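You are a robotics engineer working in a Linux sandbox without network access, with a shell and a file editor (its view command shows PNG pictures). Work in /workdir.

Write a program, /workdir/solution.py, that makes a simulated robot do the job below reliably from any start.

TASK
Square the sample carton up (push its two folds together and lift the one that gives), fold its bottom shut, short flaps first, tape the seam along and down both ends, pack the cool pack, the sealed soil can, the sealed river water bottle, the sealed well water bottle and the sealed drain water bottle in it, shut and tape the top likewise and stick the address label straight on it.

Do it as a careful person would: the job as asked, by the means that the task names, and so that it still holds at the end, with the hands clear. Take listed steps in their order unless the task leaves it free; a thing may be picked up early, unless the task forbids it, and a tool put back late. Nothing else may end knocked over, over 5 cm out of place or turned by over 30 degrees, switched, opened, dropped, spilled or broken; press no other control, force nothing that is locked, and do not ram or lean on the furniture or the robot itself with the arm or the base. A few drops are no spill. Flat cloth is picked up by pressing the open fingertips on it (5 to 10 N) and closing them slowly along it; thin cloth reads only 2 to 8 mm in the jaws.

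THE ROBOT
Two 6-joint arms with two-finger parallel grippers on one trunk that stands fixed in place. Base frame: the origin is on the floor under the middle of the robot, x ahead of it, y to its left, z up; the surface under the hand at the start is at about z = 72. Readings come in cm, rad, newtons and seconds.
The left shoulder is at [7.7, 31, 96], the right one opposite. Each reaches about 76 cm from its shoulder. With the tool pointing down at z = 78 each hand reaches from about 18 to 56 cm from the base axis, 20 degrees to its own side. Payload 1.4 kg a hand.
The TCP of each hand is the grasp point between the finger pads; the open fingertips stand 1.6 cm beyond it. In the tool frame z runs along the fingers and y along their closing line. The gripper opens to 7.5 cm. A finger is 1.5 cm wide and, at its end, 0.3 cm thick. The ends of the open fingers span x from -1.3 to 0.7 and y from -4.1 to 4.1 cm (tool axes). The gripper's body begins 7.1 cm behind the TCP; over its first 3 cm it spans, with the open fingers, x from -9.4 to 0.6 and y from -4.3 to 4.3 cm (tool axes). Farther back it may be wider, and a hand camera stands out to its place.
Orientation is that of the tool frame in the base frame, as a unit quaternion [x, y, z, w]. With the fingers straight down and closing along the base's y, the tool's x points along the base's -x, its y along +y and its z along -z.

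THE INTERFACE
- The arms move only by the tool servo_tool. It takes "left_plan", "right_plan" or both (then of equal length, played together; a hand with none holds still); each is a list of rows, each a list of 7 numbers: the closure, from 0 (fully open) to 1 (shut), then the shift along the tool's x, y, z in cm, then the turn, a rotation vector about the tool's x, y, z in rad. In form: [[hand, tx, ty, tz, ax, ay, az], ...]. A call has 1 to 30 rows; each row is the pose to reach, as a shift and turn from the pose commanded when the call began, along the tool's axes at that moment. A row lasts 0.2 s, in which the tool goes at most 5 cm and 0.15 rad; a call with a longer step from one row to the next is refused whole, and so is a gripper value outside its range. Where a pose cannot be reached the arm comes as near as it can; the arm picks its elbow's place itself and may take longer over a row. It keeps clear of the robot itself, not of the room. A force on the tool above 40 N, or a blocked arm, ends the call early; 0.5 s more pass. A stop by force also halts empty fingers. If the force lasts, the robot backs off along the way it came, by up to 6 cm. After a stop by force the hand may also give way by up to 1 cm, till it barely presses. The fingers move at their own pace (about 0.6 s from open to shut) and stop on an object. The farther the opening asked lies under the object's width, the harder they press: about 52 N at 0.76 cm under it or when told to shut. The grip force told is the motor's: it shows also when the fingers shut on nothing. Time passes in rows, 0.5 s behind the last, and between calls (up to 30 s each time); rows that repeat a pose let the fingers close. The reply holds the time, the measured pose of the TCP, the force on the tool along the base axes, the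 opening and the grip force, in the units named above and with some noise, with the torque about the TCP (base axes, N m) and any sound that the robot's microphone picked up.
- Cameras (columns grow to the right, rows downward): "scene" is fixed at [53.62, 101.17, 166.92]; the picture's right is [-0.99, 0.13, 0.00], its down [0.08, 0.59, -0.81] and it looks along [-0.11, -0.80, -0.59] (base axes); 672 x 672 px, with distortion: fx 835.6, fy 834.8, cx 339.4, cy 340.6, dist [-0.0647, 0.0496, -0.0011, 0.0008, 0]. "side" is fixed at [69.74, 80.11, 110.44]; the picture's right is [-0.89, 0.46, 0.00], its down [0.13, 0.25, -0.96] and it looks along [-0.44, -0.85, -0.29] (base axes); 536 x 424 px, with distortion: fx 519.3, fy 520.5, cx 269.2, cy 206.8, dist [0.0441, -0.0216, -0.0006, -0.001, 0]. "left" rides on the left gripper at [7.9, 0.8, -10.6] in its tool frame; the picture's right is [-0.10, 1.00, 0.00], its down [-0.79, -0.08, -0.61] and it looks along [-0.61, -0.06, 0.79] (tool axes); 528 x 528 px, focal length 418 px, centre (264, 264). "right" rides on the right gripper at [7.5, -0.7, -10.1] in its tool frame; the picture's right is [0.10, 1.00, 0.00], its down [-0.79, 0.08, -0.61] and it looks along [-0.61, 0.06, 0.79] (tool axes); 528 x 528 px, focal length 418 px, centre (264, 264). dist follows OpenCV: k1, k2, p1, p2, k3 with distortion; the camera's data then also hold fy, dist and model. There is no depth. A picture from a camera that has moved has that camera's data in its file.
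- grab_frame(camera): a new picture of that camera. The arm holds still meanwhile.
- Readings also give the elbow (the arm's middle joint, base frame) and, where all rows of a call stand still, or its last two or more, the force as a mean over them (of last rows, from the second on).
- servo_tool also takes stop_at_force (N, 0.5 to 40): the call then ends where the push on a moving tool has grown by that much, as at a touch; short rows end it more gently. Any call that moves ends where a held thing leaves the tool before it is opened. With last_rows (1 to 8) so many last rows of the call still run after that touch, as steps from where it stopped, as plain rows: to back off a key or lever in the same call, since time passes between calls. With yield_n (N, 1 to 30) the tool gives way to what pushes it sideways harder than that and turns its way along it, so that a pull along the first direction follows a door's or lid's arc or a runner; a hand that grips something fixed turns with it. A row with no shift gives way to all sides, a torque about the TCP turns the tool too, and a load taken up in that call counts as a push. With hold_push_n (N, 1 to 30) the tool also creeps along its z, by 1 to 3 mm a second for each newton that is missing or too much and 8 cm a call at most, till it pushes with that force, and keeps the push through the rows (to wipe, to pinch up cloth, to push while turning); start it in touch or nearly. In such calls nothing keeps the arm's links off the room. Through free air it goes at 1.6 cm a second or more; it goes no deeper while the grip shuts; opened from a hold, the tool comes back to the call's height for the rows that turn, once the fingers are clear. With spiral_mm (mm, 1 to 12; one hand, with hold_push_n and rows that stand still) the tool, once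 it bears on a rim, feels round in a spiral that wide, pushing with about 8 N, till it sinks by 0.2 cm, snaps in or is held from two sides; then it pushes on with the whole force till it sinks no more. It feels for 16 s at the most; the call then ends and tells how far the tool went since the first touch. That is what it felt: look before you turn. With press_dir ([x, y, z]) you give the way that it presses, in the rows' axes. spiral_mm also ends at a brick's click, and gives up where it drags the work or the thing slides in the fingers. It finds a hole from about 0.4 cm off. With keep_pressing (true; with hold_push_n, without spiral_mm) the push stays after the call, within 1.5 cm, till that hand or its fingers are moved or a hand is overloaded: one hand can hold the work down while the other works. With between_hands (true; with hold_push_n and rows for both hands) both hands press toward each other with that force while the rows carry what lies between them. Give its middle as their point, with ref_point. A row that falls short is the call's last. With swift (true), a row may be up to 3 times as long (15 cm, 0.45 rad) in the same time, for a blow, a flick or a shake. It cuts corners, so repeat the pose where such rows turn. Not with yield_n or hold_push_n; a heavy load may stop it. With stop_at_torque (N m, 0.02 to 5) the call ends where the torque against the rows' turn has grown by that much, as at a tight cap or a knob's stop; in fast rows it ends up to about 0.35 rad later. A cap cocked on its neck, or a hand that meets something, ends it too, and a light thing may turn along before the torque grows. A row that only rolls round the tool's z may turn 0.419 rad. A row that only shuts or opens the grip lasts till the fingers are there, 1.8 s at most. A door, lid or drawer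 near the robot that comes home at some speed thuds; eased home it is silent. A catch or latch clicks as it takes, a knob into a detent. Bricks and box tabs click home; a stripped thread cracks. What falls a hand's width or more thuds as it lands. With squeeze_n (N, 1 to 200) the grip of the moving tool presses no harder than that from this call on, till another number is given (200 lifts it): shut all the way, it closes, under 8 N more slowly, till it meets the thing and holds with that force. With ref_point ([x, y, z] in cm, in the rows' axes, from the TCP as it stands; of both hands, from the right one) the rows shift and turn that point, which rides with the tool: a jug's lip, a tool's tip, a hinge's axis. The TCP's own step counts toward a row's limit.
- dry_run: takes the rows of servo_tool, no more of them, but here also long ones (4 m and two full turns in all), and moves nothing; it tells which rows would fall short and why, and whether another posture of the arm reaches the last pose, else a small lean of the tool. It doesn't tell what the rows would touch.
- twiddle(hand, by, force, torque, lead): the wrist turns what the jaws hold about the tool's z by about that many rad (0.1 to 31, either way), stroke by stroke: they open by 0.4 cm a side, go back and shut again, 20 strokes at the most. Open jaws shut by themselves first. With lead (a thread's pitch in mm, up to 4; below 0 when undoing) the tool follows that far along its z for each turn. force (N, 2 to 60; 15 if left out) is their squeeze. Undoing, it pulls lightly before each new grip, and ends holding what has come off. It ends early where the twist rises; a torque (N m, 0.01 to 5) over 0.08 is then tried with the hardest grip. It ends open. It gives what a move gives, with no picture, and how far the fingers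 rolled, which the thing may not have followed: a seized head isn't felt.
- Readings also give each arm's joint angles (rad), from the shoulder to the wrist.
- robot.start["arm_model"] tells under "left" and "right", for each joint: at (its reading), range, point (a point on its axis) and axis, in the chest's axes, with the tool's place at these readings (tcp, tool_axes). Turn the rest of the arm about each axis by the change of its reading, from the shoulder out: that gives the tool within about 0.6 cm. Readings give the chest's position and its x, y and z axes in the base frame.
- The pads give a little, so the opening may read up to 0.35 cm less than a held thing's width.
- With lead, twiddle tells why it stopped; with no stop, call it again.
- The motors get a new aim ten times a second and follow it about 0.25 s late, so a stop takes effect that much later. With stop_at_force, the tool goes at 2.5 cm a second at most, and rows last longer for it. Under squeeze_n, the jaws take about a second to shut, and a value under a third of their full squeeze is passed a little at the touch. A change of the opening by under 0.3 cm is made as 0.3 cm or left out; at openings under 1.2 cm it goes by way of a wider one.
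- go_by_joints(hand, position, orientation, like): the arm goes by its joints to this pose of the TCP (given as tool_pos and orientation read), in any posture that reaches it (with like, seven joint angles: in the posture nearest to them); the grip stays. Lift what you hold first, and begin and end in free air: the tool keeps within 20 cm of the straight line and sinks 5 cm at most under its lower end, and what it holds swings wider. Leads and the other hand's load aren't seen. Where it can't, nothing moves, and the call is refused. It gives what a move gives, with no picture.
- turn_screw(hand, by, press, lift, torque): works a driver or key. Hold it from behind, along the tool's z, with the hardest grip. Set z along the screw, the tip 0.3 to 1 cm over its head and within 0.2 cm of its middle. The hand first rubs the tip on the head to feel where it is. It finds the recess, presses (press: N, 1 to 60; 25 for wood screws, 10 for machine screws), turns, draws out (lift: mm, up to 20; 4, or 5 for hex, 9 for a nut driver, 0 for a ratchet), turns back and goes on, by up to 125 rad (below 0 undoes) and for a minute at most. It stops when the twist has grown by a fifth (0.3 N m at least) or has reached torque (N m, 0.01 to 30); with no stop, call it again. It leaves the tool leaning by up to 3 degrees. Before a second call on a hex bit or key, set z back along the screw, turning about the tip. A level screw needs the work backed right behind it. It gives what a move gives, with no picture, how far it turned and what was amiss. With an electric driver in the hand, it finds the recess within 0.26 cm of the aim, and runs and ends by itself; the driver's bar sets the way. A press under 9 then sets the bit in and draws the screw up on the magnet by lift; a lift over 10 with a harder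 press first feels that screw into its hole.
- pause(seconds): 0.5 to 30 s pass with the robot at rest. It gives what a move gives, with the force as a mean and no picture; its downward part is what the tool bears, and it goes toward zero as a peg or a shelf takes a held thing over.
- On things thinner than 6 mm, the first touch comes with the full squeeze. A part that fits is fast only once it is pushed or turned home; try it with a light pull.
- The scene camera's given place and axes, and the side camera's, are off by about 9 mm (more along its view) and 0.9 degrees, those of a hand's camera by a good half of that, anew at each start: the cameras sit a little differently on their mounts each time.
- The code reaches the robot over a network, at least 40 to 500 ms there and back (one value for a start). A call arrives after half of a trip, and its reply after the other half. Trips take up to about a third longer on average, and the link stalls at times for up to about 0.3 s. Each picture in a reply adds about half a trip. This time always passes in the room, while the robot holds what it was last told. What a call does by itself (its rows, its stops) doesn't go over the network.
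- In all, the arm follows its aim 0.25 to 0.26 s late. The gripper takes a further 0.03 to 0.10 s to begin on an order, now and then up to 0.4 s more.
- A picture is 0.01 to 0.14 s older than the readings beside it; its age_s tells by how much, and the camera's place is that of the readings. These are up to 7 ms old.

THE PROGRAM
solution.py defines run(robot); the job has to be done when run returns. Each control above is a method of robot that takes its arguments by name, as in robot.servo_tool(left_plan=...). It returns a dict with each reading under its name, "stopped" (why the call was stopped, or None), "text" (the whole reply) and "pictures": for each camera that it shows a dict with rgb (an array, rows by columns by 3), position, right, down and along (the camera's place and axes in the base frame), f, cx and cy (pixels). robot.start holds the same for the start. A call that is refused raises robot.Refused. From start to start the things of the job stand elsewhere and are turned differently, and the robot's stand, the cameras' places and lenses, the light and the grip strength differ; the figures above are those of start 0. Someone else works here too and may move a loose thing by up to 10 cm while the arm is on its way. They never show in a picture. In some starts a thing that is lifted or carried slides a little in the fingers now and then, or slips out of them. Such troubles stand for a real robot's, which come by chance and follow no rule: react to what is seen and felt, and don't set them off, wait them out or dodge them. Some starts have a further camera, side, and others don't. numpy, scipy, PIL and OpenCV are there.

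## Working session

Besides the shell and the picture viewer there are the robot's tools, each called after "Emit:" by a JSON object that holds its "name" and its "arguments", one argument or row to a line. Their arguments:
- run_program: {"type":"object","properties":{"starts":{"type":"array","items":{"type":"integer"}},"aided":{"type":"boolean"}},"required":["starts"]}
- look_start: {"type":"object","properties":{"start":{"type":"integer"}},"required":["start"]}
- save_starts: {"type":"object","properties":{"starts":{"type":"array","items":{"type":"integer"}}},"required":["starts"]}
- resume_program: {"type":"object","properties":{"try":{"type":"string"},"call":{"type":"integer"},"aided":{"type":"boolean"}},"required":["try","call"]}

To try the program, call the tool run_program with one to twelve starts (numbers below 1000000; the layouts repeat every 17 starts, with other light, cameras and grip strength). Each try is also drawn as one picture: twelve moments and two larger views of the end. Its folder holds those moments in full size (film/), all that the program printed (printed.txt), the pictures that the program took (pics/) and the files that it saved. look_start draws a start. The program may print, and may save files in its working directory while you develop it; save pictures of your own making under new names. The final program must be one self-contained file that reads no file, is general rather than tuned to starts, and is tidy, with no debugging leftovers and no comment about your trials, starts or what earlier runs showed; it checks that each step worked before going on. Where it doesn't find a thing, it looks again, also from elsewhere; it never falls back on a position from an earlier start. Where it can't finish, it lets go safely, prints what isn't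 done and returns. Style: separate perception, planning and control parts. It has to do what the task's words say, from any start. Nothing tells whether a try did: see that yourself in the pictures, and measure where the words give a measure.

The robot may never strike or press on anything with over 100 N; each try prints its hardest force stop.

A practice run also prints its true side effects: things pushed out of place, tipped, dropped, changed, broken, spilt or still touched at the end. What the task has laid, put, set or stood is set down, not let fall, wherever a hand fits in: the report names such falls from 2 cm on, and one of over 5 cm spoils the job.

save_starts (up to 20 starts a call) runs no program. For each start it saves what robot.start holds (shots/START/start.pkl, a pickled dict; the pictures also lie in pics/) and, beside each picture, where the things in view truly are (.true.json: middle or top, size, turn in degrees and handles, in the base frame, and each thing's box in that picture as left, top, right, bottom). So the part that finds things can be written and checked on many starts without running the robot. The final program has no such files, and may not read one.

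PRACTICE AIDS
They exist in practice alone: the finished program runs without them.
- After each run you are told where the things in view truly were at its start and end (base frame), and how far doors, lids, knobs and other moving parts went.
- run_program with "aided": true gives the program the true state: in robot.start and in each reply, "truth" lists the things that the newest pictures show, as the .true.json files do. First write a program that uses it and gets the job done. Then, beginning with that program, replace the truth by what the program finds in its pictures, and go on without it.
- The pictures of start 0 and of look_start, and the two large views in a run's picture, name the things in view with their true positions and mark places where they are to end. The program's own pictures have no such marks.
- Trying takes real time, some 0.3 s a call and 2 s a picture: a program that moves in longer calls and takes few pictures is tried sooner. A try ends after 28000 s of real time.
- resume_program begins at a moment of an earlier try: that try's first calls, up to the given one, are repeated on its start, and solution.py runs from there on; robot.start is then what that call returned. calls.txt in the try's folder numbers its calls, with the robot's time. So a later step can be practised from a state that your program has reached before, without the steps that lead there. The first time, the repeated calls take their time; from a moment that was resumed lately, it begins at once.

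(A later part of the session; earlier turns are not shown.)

```bash
cd /workdir; wc -l src/*.py; cat dev/todo.py; cat dev/devrun.py; cat tmp/l1.py; cat tmp/plan.py
```

```text
   221 src/a_geometry.py
   129 src/b_robot.py
   249 src/b_things.py
   209 src/c_control.py
   430 src/d_perception.py
   172 src/e_planning.py
   352 src/f_motions.py
    75 src/g_gun.py
   189 src/g_layout.py
   139 src/h_items.py
   209 src/j_worker.py
    93 src/k_items.py
   119 src/l_erect.py
   132 src/m_fold.py
   127 src/n_tape.py
    49 src/o_turn.py
     4 src/z_job.py
  2898 total
from devrun import *
def step(j,name,fn):
    if name in j.did: return
    fn(); j.did.append(name); checkpoint(name)
def things(j): print('   off',*[f'{t.name[:5]}{off(t)}' for t in j.world.things() if isinstance(t,Thing)])
def main(j):
    w=j.world
    if not hasattr(j,'did'): j.did=['survey'] if w.table else []; w.packed=[]; w.items[0].reach=3.2; [setattr(i,'reach',0) for i in w.items[1:]]; j.__dict__.pop('pictures',0); w.gun_home=None; j.work=None
    step(j,'survey',j.survey)
    def gun(): print('staged',j.stage_gun(),w.gun.place.numbers,w.gun_home.numbers); things(j)
    step(j,'gun',gun)
    def plan(): j.flat,j.work,j.zone=plan_layout(w,j.arms); print('F',j.flat.moved(8).numbers,'W',j.work.numbers); j.clear(j.zone); j.park(*HANDS); snap(); things(j)
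    step(j,'clear',plan)
    def slide(): j.slide_flat(j.flat); things(j); print(j.scores['carton'])
    step(j,'slide',slide)
    def square(): S.watch=True; j.square_up(); j.find_box(15,3); boxerr()
    step(j,'square',square)
    def stand(): j.stand_up(); j.find_box(15,8); boxerr()
    step(j,'stand',stand)
    def hold(): j.hold_square(); snap(); boxerr()
    step(j,'hold',hold)
    S.watch=True
    def shorts(): j.fold_first_shorts(); j.find_box(4,10); boxerr()
    step(j,'shorts',shorts)
    def longs(): j.fold_longs(); j.find_box(2,10); boxerr()
    step(j,'longs',longs)
    def gun2(): print('staged',j.stage_gun(),w.gun.place.numbers); things(j)
    step(j,'gun2',gun2)
    def shut(): j.shut_longs(); snap(); j.find_box(2,2,(RIGHT,)); boxerr()
    step(j,'shut',shut)
    def take(): j.take_gun(); snap(); things(j)
    step(j,'take',take)
    def tape(): j.tape_seam(); snap(); things(j)
    step(j,'tape',tape)
    def lay(): j.lay_gun(); j.park(*HANDS); snap(); things(j)
    step(j,'lay',lay)
    def turn(): j.find_box(2,2); boxerr(); j.lay_on_side(); snap(); boxerr()
    step(j,'turn',turn)
    def up(): j.set_upright(); snap(); boxerr()
    step(j,'up',up)
    S.watch=False
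    for i in w.items: i.outlines=make_can().outlines if i.name=='soil can' else i.outlines; i.grip_height=0.8 if i.name=='cool pack' else i.grip_height
    def pack(): j.check_things(); things(j); j.pack(); j.park(*HANDS); snap(); j.find_box(1,6); boxerr()
    step(j,'pack',pack)
    S.watch=True
    def shorts2():
        for h in HANDS: j.fold_backed(h); snap(); j.find_box(1,10); boxerr()
    step(j,'shorts2',shorts2)
    step(j,'longs2',longs)
    step(j,'shut2',shut)
    S.watch=False
    step(j,'take2',take)
    step(j,'tape2',tape)
    step(j,'lay2',lay)
    def back(): j.return_gun(); j.park(*HANDS); snap(); things(j); print(w.gun.place.numbers,w.gun_home.numbers)
    step(j,'back',back)
"""dev harness: logging, checkpoints, truth. dev/todo.py: RESUME=(try,call) or None; main(job)"""
import sys,os,glob,pickle,shutil,traceback,time
import sol
from sol import *
np.set_printoptions(precision=1,suppress=True,linewidth=200)
class S: n=0; truth={}; last={}; job=None; free=[]; pics=False; watch=False; shown={}; at=np.zeros(5)
short=lambda n:n.replace('sample ','').replace('sealed ','').replace('red ','').replace('carton leaflet','leaflet')
def note(r):
    if 'truth' in r: S.last={short(x['name']):x for x in r['truth']}; S.truth.update(S.last)
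f=lambda v,n=1:','.join(f'{x:.{n}f}' for x in v)
def where():
    fr=[x for x in traceback.extract_stack() if x.filename.endswith(('sol.py','todo.py')) and x.name not in ('call','send','play','move','follow','grip','take','relax','settle','travel','main','<lambda>')]
    return f'{fr[-1].name}:{fr[-1].lineno}' if fr else 'todo'
_call,_send=Hands.call,Hands.send
def call(s,name,**k):
    S.n+=1; r=_call(s,name,**k); note(r); S.reply=r
    if name=='grab_frame' and S.pics: print(f'#{S.n} pic',k['camera'],where())
    return r
def send(s,rows,opt):
    err=''
    try: _send(s,rows,opt)
    except Stopped as e: err='STOP '+str(e)[:90]; raise
    finally:
        out=[]
        for h,(_,_,g) in rows[-1].items():
            p=s.pose(h); out.append(f"{h[0].upper()} {f(g.point(),0)} e{f(p.point()-g.point())} a{np.degrees(norm(to_rotvec(p.rot@g.rot.T))):.0f} g{s.gap(h):.1f}"+(f' F{f(g.wrench[:3],0)}' if g.wrench.any() else ''))
            if not g.wrench.any() and not s.loads[h].weight and not err: S.free.append((h,s.arms[h].solve(*s.command[h])[0],s.read_joints(h),s.drag[h].copy(),where()))
            if h==RIGHT and s.loads[h].weight>3 and isinstance(S.job.world.carton,Box): b=S.job.world.carton; out.append('roller '+f(b.place.local(p.point(HELD_ROLLER))-b.top*Z)+roller_truth(b))
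        x=[l[:110] for l in S.reply['text'].split('\n') if not l.startswith(('t:','stops so far','stopped in','left_','right_','chest','left joints allow','right joints allow'))]
        print(f'#{S.n}',where(),' | '.join(out),err,*x)
        if S.watch and 'carton' in S.last: flaps(True)
Hands.call,Hands.send=call,send
_take=Packer.take_item
def take_item(s,c): print('carry',c.item.name,c.hand,c.dip,c.shift,round(c.pick_head),c.foot,c.set_head,round(c.merit,1),c.final); return _take(s,c)
Packer.take_item=take_item
mark=lambda r:[r['t']/20,*r['left_tool_pos'],*r['right_tool_pos'],*r['left_orientation'],*r['right_orientation']]
def lookup(r):
    best=(9e9,)
    for p in sorted(glob.glob('/workdir/runs/*/state/index.txt')):
        for l in open(p):
            n,*m=map(float,l.split()); d=norm(np.array(m)-mark(r))
            if d<best[0]+.002: best=d,p.replace('index.txt',f'{int(n)}.pkl'),int(n)
    print('resume',best); return best[1:]
def checkpoint(tag=''):
    os.makedirs('state',exist_ok=True); h=S.job.hands; r,h.robot=h.robot,None; h.reading={k:v for k,v in h.reading.items() if k!='pictures'}
    pickle.dump((S.job.__dict__,S.truth,S.last),open(f'state/{S.n}.pkl','wb')); h.robot=r
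    open('state/index.txt','a').write(' '.join(map(str,[S.n,*mark(h.reading)]))+'\n'); print(f'== checkpoint {S.n} {tag} t={h.reading["t"]:.0f}')
def snap(cam='scene'): S.job.hands.call('grab_frame',camera=cam)
def say(*a): print(*a); print(*a,file=S.out)
def off(thing):
    x=S.truth.get(thing.name)
    if x is None or thing.place is None: return np.full(3,np.nan)
    d=thing.place.numbers-[*x['centre'][:2],x['yaw']]; return np.r_[d[:2],wrap(d[2],thing.period) if thing.period else 0]
def flaps(news=False):
    c=S.truth['carton']; s=f"   T {c['centre']} yaw {c['yaw']:.0f} tilt {c['tilt']}{'' if 'carton' in S.last else ' (old)'} |"
    for k,x in sorted(S.last.items()):
        if 'now' in x and k.startswith('carton'):
            w=k.split()[1:]; key=w[0][0].upper()+w[1][0]
            if not news or abs(S.shown.get(key,0)-x['now'])>1.5: s+=' '+key+f"={x['now']:.0f}"; S.shown[key]=x['now']
    now=np.r_[c['centre'],c['yaw']/4,c['tilt']/4]
    if not news or not s.endswith('|') or norm(now-S.at)>.35: print(s); S.at=now
def run(robot):
    for n in ('todo','sol'): shutil.copy(f'/workdir/dev/{n}.py',f'{n}_copy.py')
    S.out=sys.stdout; sys.stdout=open('log.txt','w',buffering=1)
    import todo
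    try:
        cls=getattr(sol,'Job',Worker)
        if robot.start.get('t',1)>0.01:
            p,n=lookup(robot.start); d,S.truth,S.last=pickle.load(open(p,'rb'))
            S.job=cls.__new__(cls); S.job.__dict__.update(d); S.job.hands.robot=robot; S.n=n
        else: S.job=cls(robot); note(robot.start)
        todo.main(S.job)
    except Exception:
        say('ABORT',''.join(traceback.format_exception(*sys.exc_info())[-3:])[-600:])
        try: snap()
        except Exception: pass
    finally:
        checkpoint('end'); pickle.dump(S.free,open('free.pkl','wb')); sys.stdout=S.out
def true_box(box):
    T=S.truth; c={k:np.array(T['carton'+k]['centre']) if 'carton'+k in S.last else None for k in ('',' back wall',' left wall',' right wall')}
    f,b,l,r=c.values(); yaw=T['carton']['yaw']
    if box.lying:
        sh=[x['now'] for k,x in S.last.items() if k in('carton left wall','carton right wall')]
        return np.array([*T['carton']['centre'][:2],yaw,sh[0] if sh else np.nan,0,0,0,0])
    mid=(f+b)/2 if f is not None and b is not None else (l+r)/2 if l is not None and r is not None else np.full(3,np.nan)
    yaw=box.place.yaw+wrap(yaw-box.place.yaw,180); sh=[x['now'] for k,x in S.last.items() if k in('carton left wall','carton right wall')]
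    s=(bearing(b-f)-yaw)%180 if f is not None and b is not None else np.nan
    end='bottom' if box.on_flaps else 'top'; names=('right','back','left','front') if box.on_flaps else ('right','front','left','back')
    return np.array([*mid[:2],yaw,s]+[S.last.get(f'carton {n} {end} flap',{}).get('now',np.nan) for n in names])
def boxerr(tag=''):
    b=S.job.world.carton; t=true_box(b); print('   box',tag,b.numbers,'err',b.numbers-t,S.job.scores.get('box'))

def roller_truth(b): return ''
from plan import *
Ws={}
for f in glob.glob('lay_*.pkl'): Ws.update({n:r[1] for n,r in pickle.load(open(f,'rb')).items()})
for n in range(17):
    w=world_of(n); w.items=[]; W=Ws.get(n,Place(42,-14,-60)); w.carton=box=Box(W,90,on_flaps=False,).at(angles=dict.fromkeys(SIDES,90.0))
    (dip,hold),room=plan_labelling(w,ARMS)
    t=laying_label(box,20,*hold); other=ARMS[LEFT].spheres(ARMS[LEFT].solve(t.pos,t.rot)[0],1),WIDE_RADII
    m=Motion(RIGHT,lambda b,*s:dab_label(b,*s)[:2],(135, 110, 160, 85), (62, 72, 50), (0, 45, -45))
    print(n,W.numbers,w.feeder.place.numbers,dip,hold,round(room,1),m.rate(ARMS[RIGHT],box,w.solids(box),other=other),DAB_LABEL.rate(ARMS[RIGHT],box,w.solids(box))[1])
import sys,glob,pickle,time; sys.path.insert(0,'/workdir/dev')
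from sol import *
np.set_printoptions(precision=1,suppress=True,linewidth=220)
short=lambda n:n.replace('sample ','').replace('sealed ','').replace('red ','').replace('carton leaflet','leaflet')
ARMS={h:Arm(h) for h in HANDS}
def world_of(n):
    T={short(k):v for k,v in pickle.load(open(glob.glob(f'/workdir/runs/05[23]_start{n}/data.pkl')[0],'rb'))[2].items()}; w=World()
    for t in w.things():
        if t.name in T: t.place=Place(*T[t.name]['centre'][:2],T[t.name]['yaw'])
    tb=Place(*w.gun.place.origin[:2],round((w.gun.place.yaw-10)/45)*45).moved(8.35,35); w.table=Table(tb,np.array([32,55])); w.leaflet.place=tb.moved(20.1,-25.4,-90)
    return w
def why(h,t,solids=(),work=(),other=None,held=None,tag=''):
    arm=ARMS[h]; q,lee=arm.solve(t.pos,t.rot); S=arm.spheres(q,t.gap); o,r=S[PAST_TIP],RADII[PAST_TIP]; d={'ik':20*lee,'trunk':trunk_clearance(S)-1.5,'table':((o[:,2]-r-72)/TAPER).min()}
    if len(solids): d['solids']=clearance(S,RADII,solids)
    if len(work):
        m=np.array([(s.distance(o)-r)/TAPER for s in work]); i,k=np.unravel_index(m.argmin(),m.shape); k=PAST_TIP[k]; d[f'work{i}@{HAND[k,:3] if k<len(HAND) else k}']=m.min()
    if other is not None: d['other']=separation(S,RADII,*other)
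    d['all']=room_left(arm,q,t.gap,solids,other,() if held is None else held)
    print('   ',tag,{k:round(float(v),1) for k,v in d.items() if v<3},np.degrees(q).round())
```

```bash
cd /workdir; sed -n '/^LABEL_V/,$p' src/f_motions.py | head -90; sed -n '/^class Motion/,/^[A-Za-z]/p' src/f_motions.py; sed -n '/^def plan_labelling/,$p' src/g_layout.py; sed -n '/^def make_feeder/,/^def /p' src/b_things.py; grep -n LABEL_ src/b_things.py
```

```text
LABEL_V = 3.5                            # its place beside the seam


def on_label(along, point, dip, skew, roll):
    return Target.tip(point, turn(along.v, dip) @ along.aim(skew, 0, roll), 0)


def peel_label(feeder, dip, skew, roll):
    along = feeder.moved(yaw=90)
    grip = on_label(along, along.at(LABEL_LENGTH / 2 - LABEL_FREE, 0, LABEL_HEIGHT - 0.2), dip, skew, roll)
    return [grip.backed(4).opened(3), grip.opened(3)] + [grip.shifted(up * Z - back * along.u) for back, up in ((9, 7), (8, 14))]


def laying_label(box, angle, skew, roll):
    """The hand when the label slopes at this angle from where its far end belongs."""
    point = box.place.at(LABEL_LENGTH / 2 - LABEL_FREE * cos(angle), LABEL_V, box.top + LABEL_FREE * sin(angle))
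    return on_label(box.place, point, 34, skew, roll)


def lay_label(box, skew, roll):
    high, low = laying_label(box, 45, skew, roll), laying_label(box, 7, skew, roll)
    return [high.raised(6), high, low, low.shifted(-5 * box.place.u)]


def label_load(skew, roll):
    hand = on_label(HOME, ZERO, 0, skew, roll)
    points = grid((3, 6, 8.5), (-2.3, 2.3), (0,)) @ spin(1, 0.15).T
    return Load(0.02, TIP, np.c_[in_hand(hand, points), np.full(len(points), 1.8)])


def dab_label(box, head, dip, roll):
    return [Target.tip(box.place.at(u, LABEL_V, box.top), box.place.aim(head, dip, roll), 0) for u in (4, 0.4, -4)]


LABEL_HOLDS = list(itertools.product((0, 15, -15, 30, -30), (-90, 90)))
DAB_LABEL = Motion(RIGHT, dab_label, (135, 110, 160, 85), (62, 72, 50), (0, 45, -45))
class Motion:
    """A step of one hand. way(subject, *style) gives its targets; the styles come best first.

    An awkward style counts as having little room, so it is used only where no other will do.
    """

    def __init__(self, hand, way, *choices, awkward=lambda *style: False):
        self.hand, self.way, self.styles = hand, way, list(itertools.product(*choices))
        self.most_room = np.array([0.8 if awkward(*style) else 9.0 for style in self.styles])

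    def rate(self, arm, subject, solids, frames=(HOME,), work=(), **conditions):
        """For each frame by which the subject may be moved: the best style and the room along its way."""
        ways = [self.way(subject, *style) for style in self.styles]
        pos, rot, gap = (np.array([[getattr(target, part) for target in way] for way in ways])
                         for part in ('pos', 'rot', 'gap'))
        rooms = np.tile(1.5 + room_at_work(pos, rot, gap, work).min(-1) if work else self.most_room, (len(frames), 1))
        fit = rooms[0] > min(1.5, rooms.max() - 0.5) if work else rooms[0] > 0
        origins = np.array([frame.origin for frame in frames])[:, None, None]
        axes = np.array([frame.rot for frame in frames])[:, None, None]
        for batch in np.array_split(np.arange(len(frames)), min(len(frames), 1 + len(frames) * pos.size // 30000)):
            poses = origins[batch] + apply(axes[batch], pos[fit] - HOME.origin), axes[batch] @ rot[fit]
            cells = np.ix_(batch, fit)
            rooms[cells] = np.minimum(rooms[cells], ease(arm, *poses, gap[fit], solids, **conditions).min(-1))
        best = (np.minimum(rooms, 3) - 0.4 * np.linspace(0, 1, len(ways)) - 99 * ~fit).argmax(-1)
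        return [self.styles[index] for index in best], rooms[np.arange(len(frames)), best]

    def sweep(self, subject, style):
        """The spheres of the hand along its way."""
        centres = np.vstack([hand_spheres(target.pos, target.rot, target.gap) for target in self.way(subject, *style)])
        return np.c_[centres, np.resize(HAND[:, 3], len(centres))]


def finger(side, gap):
def plan_labelling(world, arms):
    """The dip at the feeder and the hold on the label that leave the most room, there and at the box."""
    box, feeder = world.carton, world.feeder

    def way(_, dip, hold):
        return peel_label(feeder.place, dip, *hold) + lay_label(box, *hold)

    motion = Motion(LEFT, way, (28, 20, 36), LABEL_HOLDS)
    (style,), (room,) = motion.rate(arms[LEFT], None, world.solids(box, feeder), work=box.solids() + feeder.solids())
    return style, room
def make_feeder():
    """The feeder, placed by its label: the label's free end points along -v."""
    pattern = [(patch((-3, 3), (-5, 3), LABEL_HEIGHT), {PALE}),
               (patch((-3, 3), (4.7, 4.7), LABEL_HEIGHT), {BLUE, AZURE}),
               (np.vstack([patch((u, u), (0, 7), LABEL_HEIGHT) for u in (-4.9, 4.9)]), DULL),
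               (patch((-3, 3), (7.2, 7.2), LABEL_HEIGHT), DULL)]
    outlines = [([cuboid((-3.8, 3.8), (-5.7, 5.7), (LABEL_HEIGHT,))], {PALE, BLUE, AZURE}, DULL | {TABLE})]
    return Thing('address label', pattern, outlines, [((-6, 6), (-3.3, 8.5), (0, 7.5), 0)], 360)


GUN_MID = 2.9                                                       # height of the lying gun's middle plane
ROLLER, ROLL = np.array([14.15, -5.05, 0.0]), np.array([3.3, 0.9, 0.0])
ROLLER_RADIUS = 1.2
GUN_SPHERES = np.array(
    [[u, -1.7, 0, 1.9] for u in (-14, -11, -8, -5)]
    + [[*(ROLL + 3.2 * heading(angle) + side * Z), 2.3] for angle in range(0, 360, 45) for side in (-1, 1)]
    + [[u, v, side, 1.5] for u, v in (ROLLER[:2], (12.8, -3.2), (10.5, -3)) for side in (-1.6, 1.6)])


def make_gun():
123:LABEL_HEIGHT, LABEL_LENGTH = 7.5, 11.4
128:    pattern = [(patch((-3, 3), (-5, 3), LABEL_HEIGHT), {PALE}),
129:               (patch((-3, 3), (4.7, 4.7), LABEL_HEIGHT), {BLUE, AZURE}),
130:               (np.vstack([patch((u, u), (0, 7), LABEL_HEIGHT) for u in (-4.9, 4.9)]), DULL),
131:               (patch((-3, 3), (7.2, 7.2), LABEL_HEIGHT), DULL)]
132:    outlines = [([cuboid((-3.8, 3.8), (-5.7, 5.7), (LABEL_HEIGHT,))], {PALE, BLUE, AZURE}, DULL | {TABLE})]
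```

```bash
cd /workdir; cat src/e_planning.py
```

```text
# =====================================================================================================
# Planning
# =====================================================================================================

PARKED = np.array([-0.6, 0.0, 1.35, 1.1, 1.57, 0.0])
RANDOM = np.random.default_rng(1)
PAST_TIP = np.flatnonzero(FROM_TIP > 2.4)                           # spheres that must never touch the work
TAPER = np.clip(FROM_TIP / 10, 0.3, 1)[PAST_TIP]                    # near the tips less room will do
JOINT_SWEEP = np.array([45, 45, 38, 24, 18, 10.0])                  # cm that the hand goes for one rad


class World:
    """Everything on the table, as last seen."""

    def __init__(self):
        self.table = self.gun_home = None
        self.leaflet, self.feeder, self.gun, self.carton = Leaflet(), make_feeder(), make_gun(), make_flat_carton()
        self.bottles = [make_bottle(f'{water} water bottle', colour)
                        for water, colour in (('river', BLUE), ('well', GREEN), ('drain', RED))]
        self.items, self.packed = [make_cool_pack(), make_can()] + self.bottles, []

    def things(self):
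        return [self.leaflet, self.feeder, self.gun, self.carton] + self.items

    def fixtures(self):
        """The obstacles that have to stay where they are."""
        return self.solids(self.carton, *self.items)

    def solids(self, *without):
        """All obstacles but these things. Until the leaflet is found, all space at its height is one."""
        if self.leaflet.place is None:
            return [Solid([60, 0, TABLE_Z], [200, 200, Leaflet.HEIGHT + 1])]
        return self.table.surroundings() + [solid for thing in self.things() if thing.place is not None
                                            and thing not in without for solid in thing.solids()]


def room_left(arm, q, gap, solids, other=None, held=(), work=()):
    """How much room (cm) an arm has in these postures; only the fingertips may touch the table.

    `other` holds the other arm's spheres, `held` those of a load in the tool frame; `work` is a bar to the arm alone.
    """
    spheres = arm.spheres(q, gap)
    room = [trunk_clearance(spheres) - 1.5, clearance(spheres, RADII, solids),
            clearance(spheres[..., len(HAND):, :], RADII[len(HAND):], work) + 2,
            ((spheres[..., PAST_TIP, 2] - RADII[PAST_TIP] - TABLE_Z) / TAPER).min(-1)]
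    if other is not None:
        room.append(separation(spheres, WIDE_RADII, *other))
    if len(held):
        pos, rot = arm.pose(q)
        load = pos[..., None, :] + held[:, :3] @ np.swapaxes(rot, -1, -2)
        links = slice(len(HAND) + 4, None)
        room += [clearance(load, held[:, 3], [*solids, *TRUNK, *SHOULDERS]),
                 (load[..., 2] - held[:, 3] - TABLE_Z).min(-1),
                 separation(load, held[:, 3], spheres[..., links, :], RADII[links])]
        if other is not None:
            room.append(separation(load, held[:, 3], *other))
    return np.min(room, 0)


def room_at_work(pos, rot, gap, work):
    """How much room a hand has at solids that only its fingertips may touch."""
    own = PAST_TIP < len(HAND)
    spheres, radii = hand_spheres(pos, rot, gap)[..., PAST_TIP[own], :], RADII[PAST_TIP[own]]
    return np.min([((solid.distance(spheres) - radii) / TAPER[own]).min(-1) for solid in work], 0)


def ease(arm, pos, rot, gap, solids, **conditions):
    """Like room_left, for poses of the tool; nearness to the joints' limits counts as lack of room."""
    q, leeway = arm.solve(pos, rot)
    room, gap = np.array(20 * leeway), np.broadcast_to(gap, leeway.shape).ravel()
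    able = np.flatnonzero(leeway > 0)
    for batch in np.array_split(able, 1 + len(able) // 800) if len(able) else ():
        room.flat[batch] = np.minimum(room.flat[batch],
                                      room_left(arm, q.reshape(-1, 6)[batch], gap[batch], solids, **conditions))
    return room


def plan_route(arm, start, goal, room, wanted=3.0):
    """Postures from start to goal between which `room` (a function of postures) stays ample."""
    ends = np.array([start, goal])
    end_room = np.minimum(room(ends), wanted) - 0.4

    def slack(q):
        away = (np.abs(q[..., None, :] - ends) * JOINT_SWEEP).max(-1)
        outward = arm.chain(q)[0][..., 4, :] - arm.base
        radial = (outward * heading(np.degrees(arm.sign * q[..., 0]))).sum(-1)
        return np.minimum(room(q) - np.minimum(wanted, (end_room + 0.1 * away).min(-1)), radial - 5)

    def free(a, b):
        line = np.linspace(a, b, 3 + int(norm((b - a) * JOINT_SWEEP) / 1.5))
        return slack(line[::6]).min() > 0 and slack(line).min() > 0

    if free(start, goal):
        return [start, goal]
    nodes = [ends]
    for pos, rot in zip(*arm.pose(ends)):
        shifts = grid((0, 4, 9, 16), (0, 4, 9, 16))[1:] @ [Z, -rot[:, 2]]
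        q, leeway = arm.solve(pos + shifts, rot)
        nodes.append(q[leeway > 0.02])
    for spread in (0.15, 0.3, 0.6):
        nodes.append(start + RANDOM.uniform(-0.2, 1.2, (90, 1)) * (goal - start) + RANDOM.normal(0, spread, (90, 6))
                     - spread * np.array([0, 0.8, 0.3, 0, 0, 0]))
    nodes = np.vstack(nodes)
    nodes = nodes[((slack(nodes) > 0) & (arm.leeway(nodes) > 0.05)) | (np.arange(len(nodes)) < 2)]
    cost, checked = norm((nodes[:, None] - nodes) * JOINT_SWEEP) + 6, set()
    cost[0, 1] = cost[1, 0] = np.inf
    for _ in range(700):
        before = dijkstra(cost, indices=1, return_predecessors=True)[1]
        if before[0] < 0:
            break
        route = [0]
        while route[-1] != 1:
            route.append(before[route[-1]])
        for a, b in zip(route, route[1:]):
            if (a, b) not in checked and not free(nodes[a], nodes[b]):
                cost[a, b] = cost[b, a] = np.inf
                break
            checked.add((a, b))
        else:
            return list(nodes[route])
    if wanted > 1.6:
        return plan_route(arm, start, goal, room, wanted / 2)
    raise Setback('no free way for the arm')


# ---- views

def in_sight(eyes, points, solids):
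    """Whether no solid stands between each eye (n, 3) and each point (m, 3)."""
    shares = np.linspace(0.05, 0.9, 18)[:, None]
    lines = eyes[:, None, None] + shares * (points[:, None] - eyes[:, None, None])
    return clearance(lines, 0.0, [*solids, *TRUNK, *SHOULDERS]) > 0.6


def image_points(arm, mount, q, points):
    """Where points (m, 3) fall in a hand's camera: x / z, y / z and z, for each posture."""
    pos, rot = arm.pose(q)
    seen = (points - (pos + rot @ mount[0])[:, None]) @ (rot @ mount[1])
    return np.concatenate([seen[..., :2] / np.maximum(seen[..., 2:], 1), seen[..., 2:]], -1)


def sample_views(arm, mount, points, distances, solids, other, count=3000, lowest=35):
    """Free postures whose camera looks at one of the points, and which of the points each one sees."""
    rise = np.degrees(np.arcsin(RANDOM.uniform(sin(lowest), 1, count)))
    axes = aim(RANDOM.uniform(0, 360, count), rise, RANDOM.uniform(0, 360, count))
    eye = RANDOM.choice(points, count) - RANDOM.uniform(*distances, (count, 1)) * axes[..., 2]
    rot = axes @ spin(0, -0.22) @ mount[1].T
    pos = eye - rot @ mount[0]
    free = ease(arm, pos, rot, FULL_GAP, solids, other=other) > 3.5
    q = arm.solve(pos[free], rot[free])[0]
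    x, y, depth = np.moveaxis(image_points(arm, mount, q, points), -1, 0)
    framed = (depth > 10) & (np.abs(x) < 0.54) & (y > -0.54) & (y < np.where(np.abs(x) < 0.17, 0.2, -0.15))
    return q, framed, eye[free]


def calibration_views(arm, mount, landmarks, solids, other, count):
    """Postures whose views of the landmarks tell the most about the joints' offsets."""
    q, seen, eyes = sample_views(arm, mount, landmarks, (22, 48), solids, other)
    seen &= in_sight(eyes, landmarks, solids)
    base = image_points(arm, mount, q, landmarks)
    changes = [image_points(arm, mount, q + step, landmarks) for step in np.diag(OFFSET_SPREAD)]
    changes += [image_points(arm, mount, q, landmarks + shift) for shift in (X, Y)]
    slopes = (np.stack(changes, -1) - base[..., None])[:, :, :2] * (300 * seen[..., None, None])
    news, known, chosen = np.einsum('nmia,nmib->nab', slopes, slopes), np.eye(8), []
    for _ in range(min(count, len(q))):
        best = np.trace(np.linalg.inv(known + news)[:, :6, :6] * np.outer(*[OFFSET_SPREAD * JOINT_SWEEP] * 2),
                        axis1=1, axis2=2).argmin()
        chosen.append(q[best])
        known, news[best] = known + news[best], 0
    return sorted(chosen, key=lambda posture: posture[5])
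```

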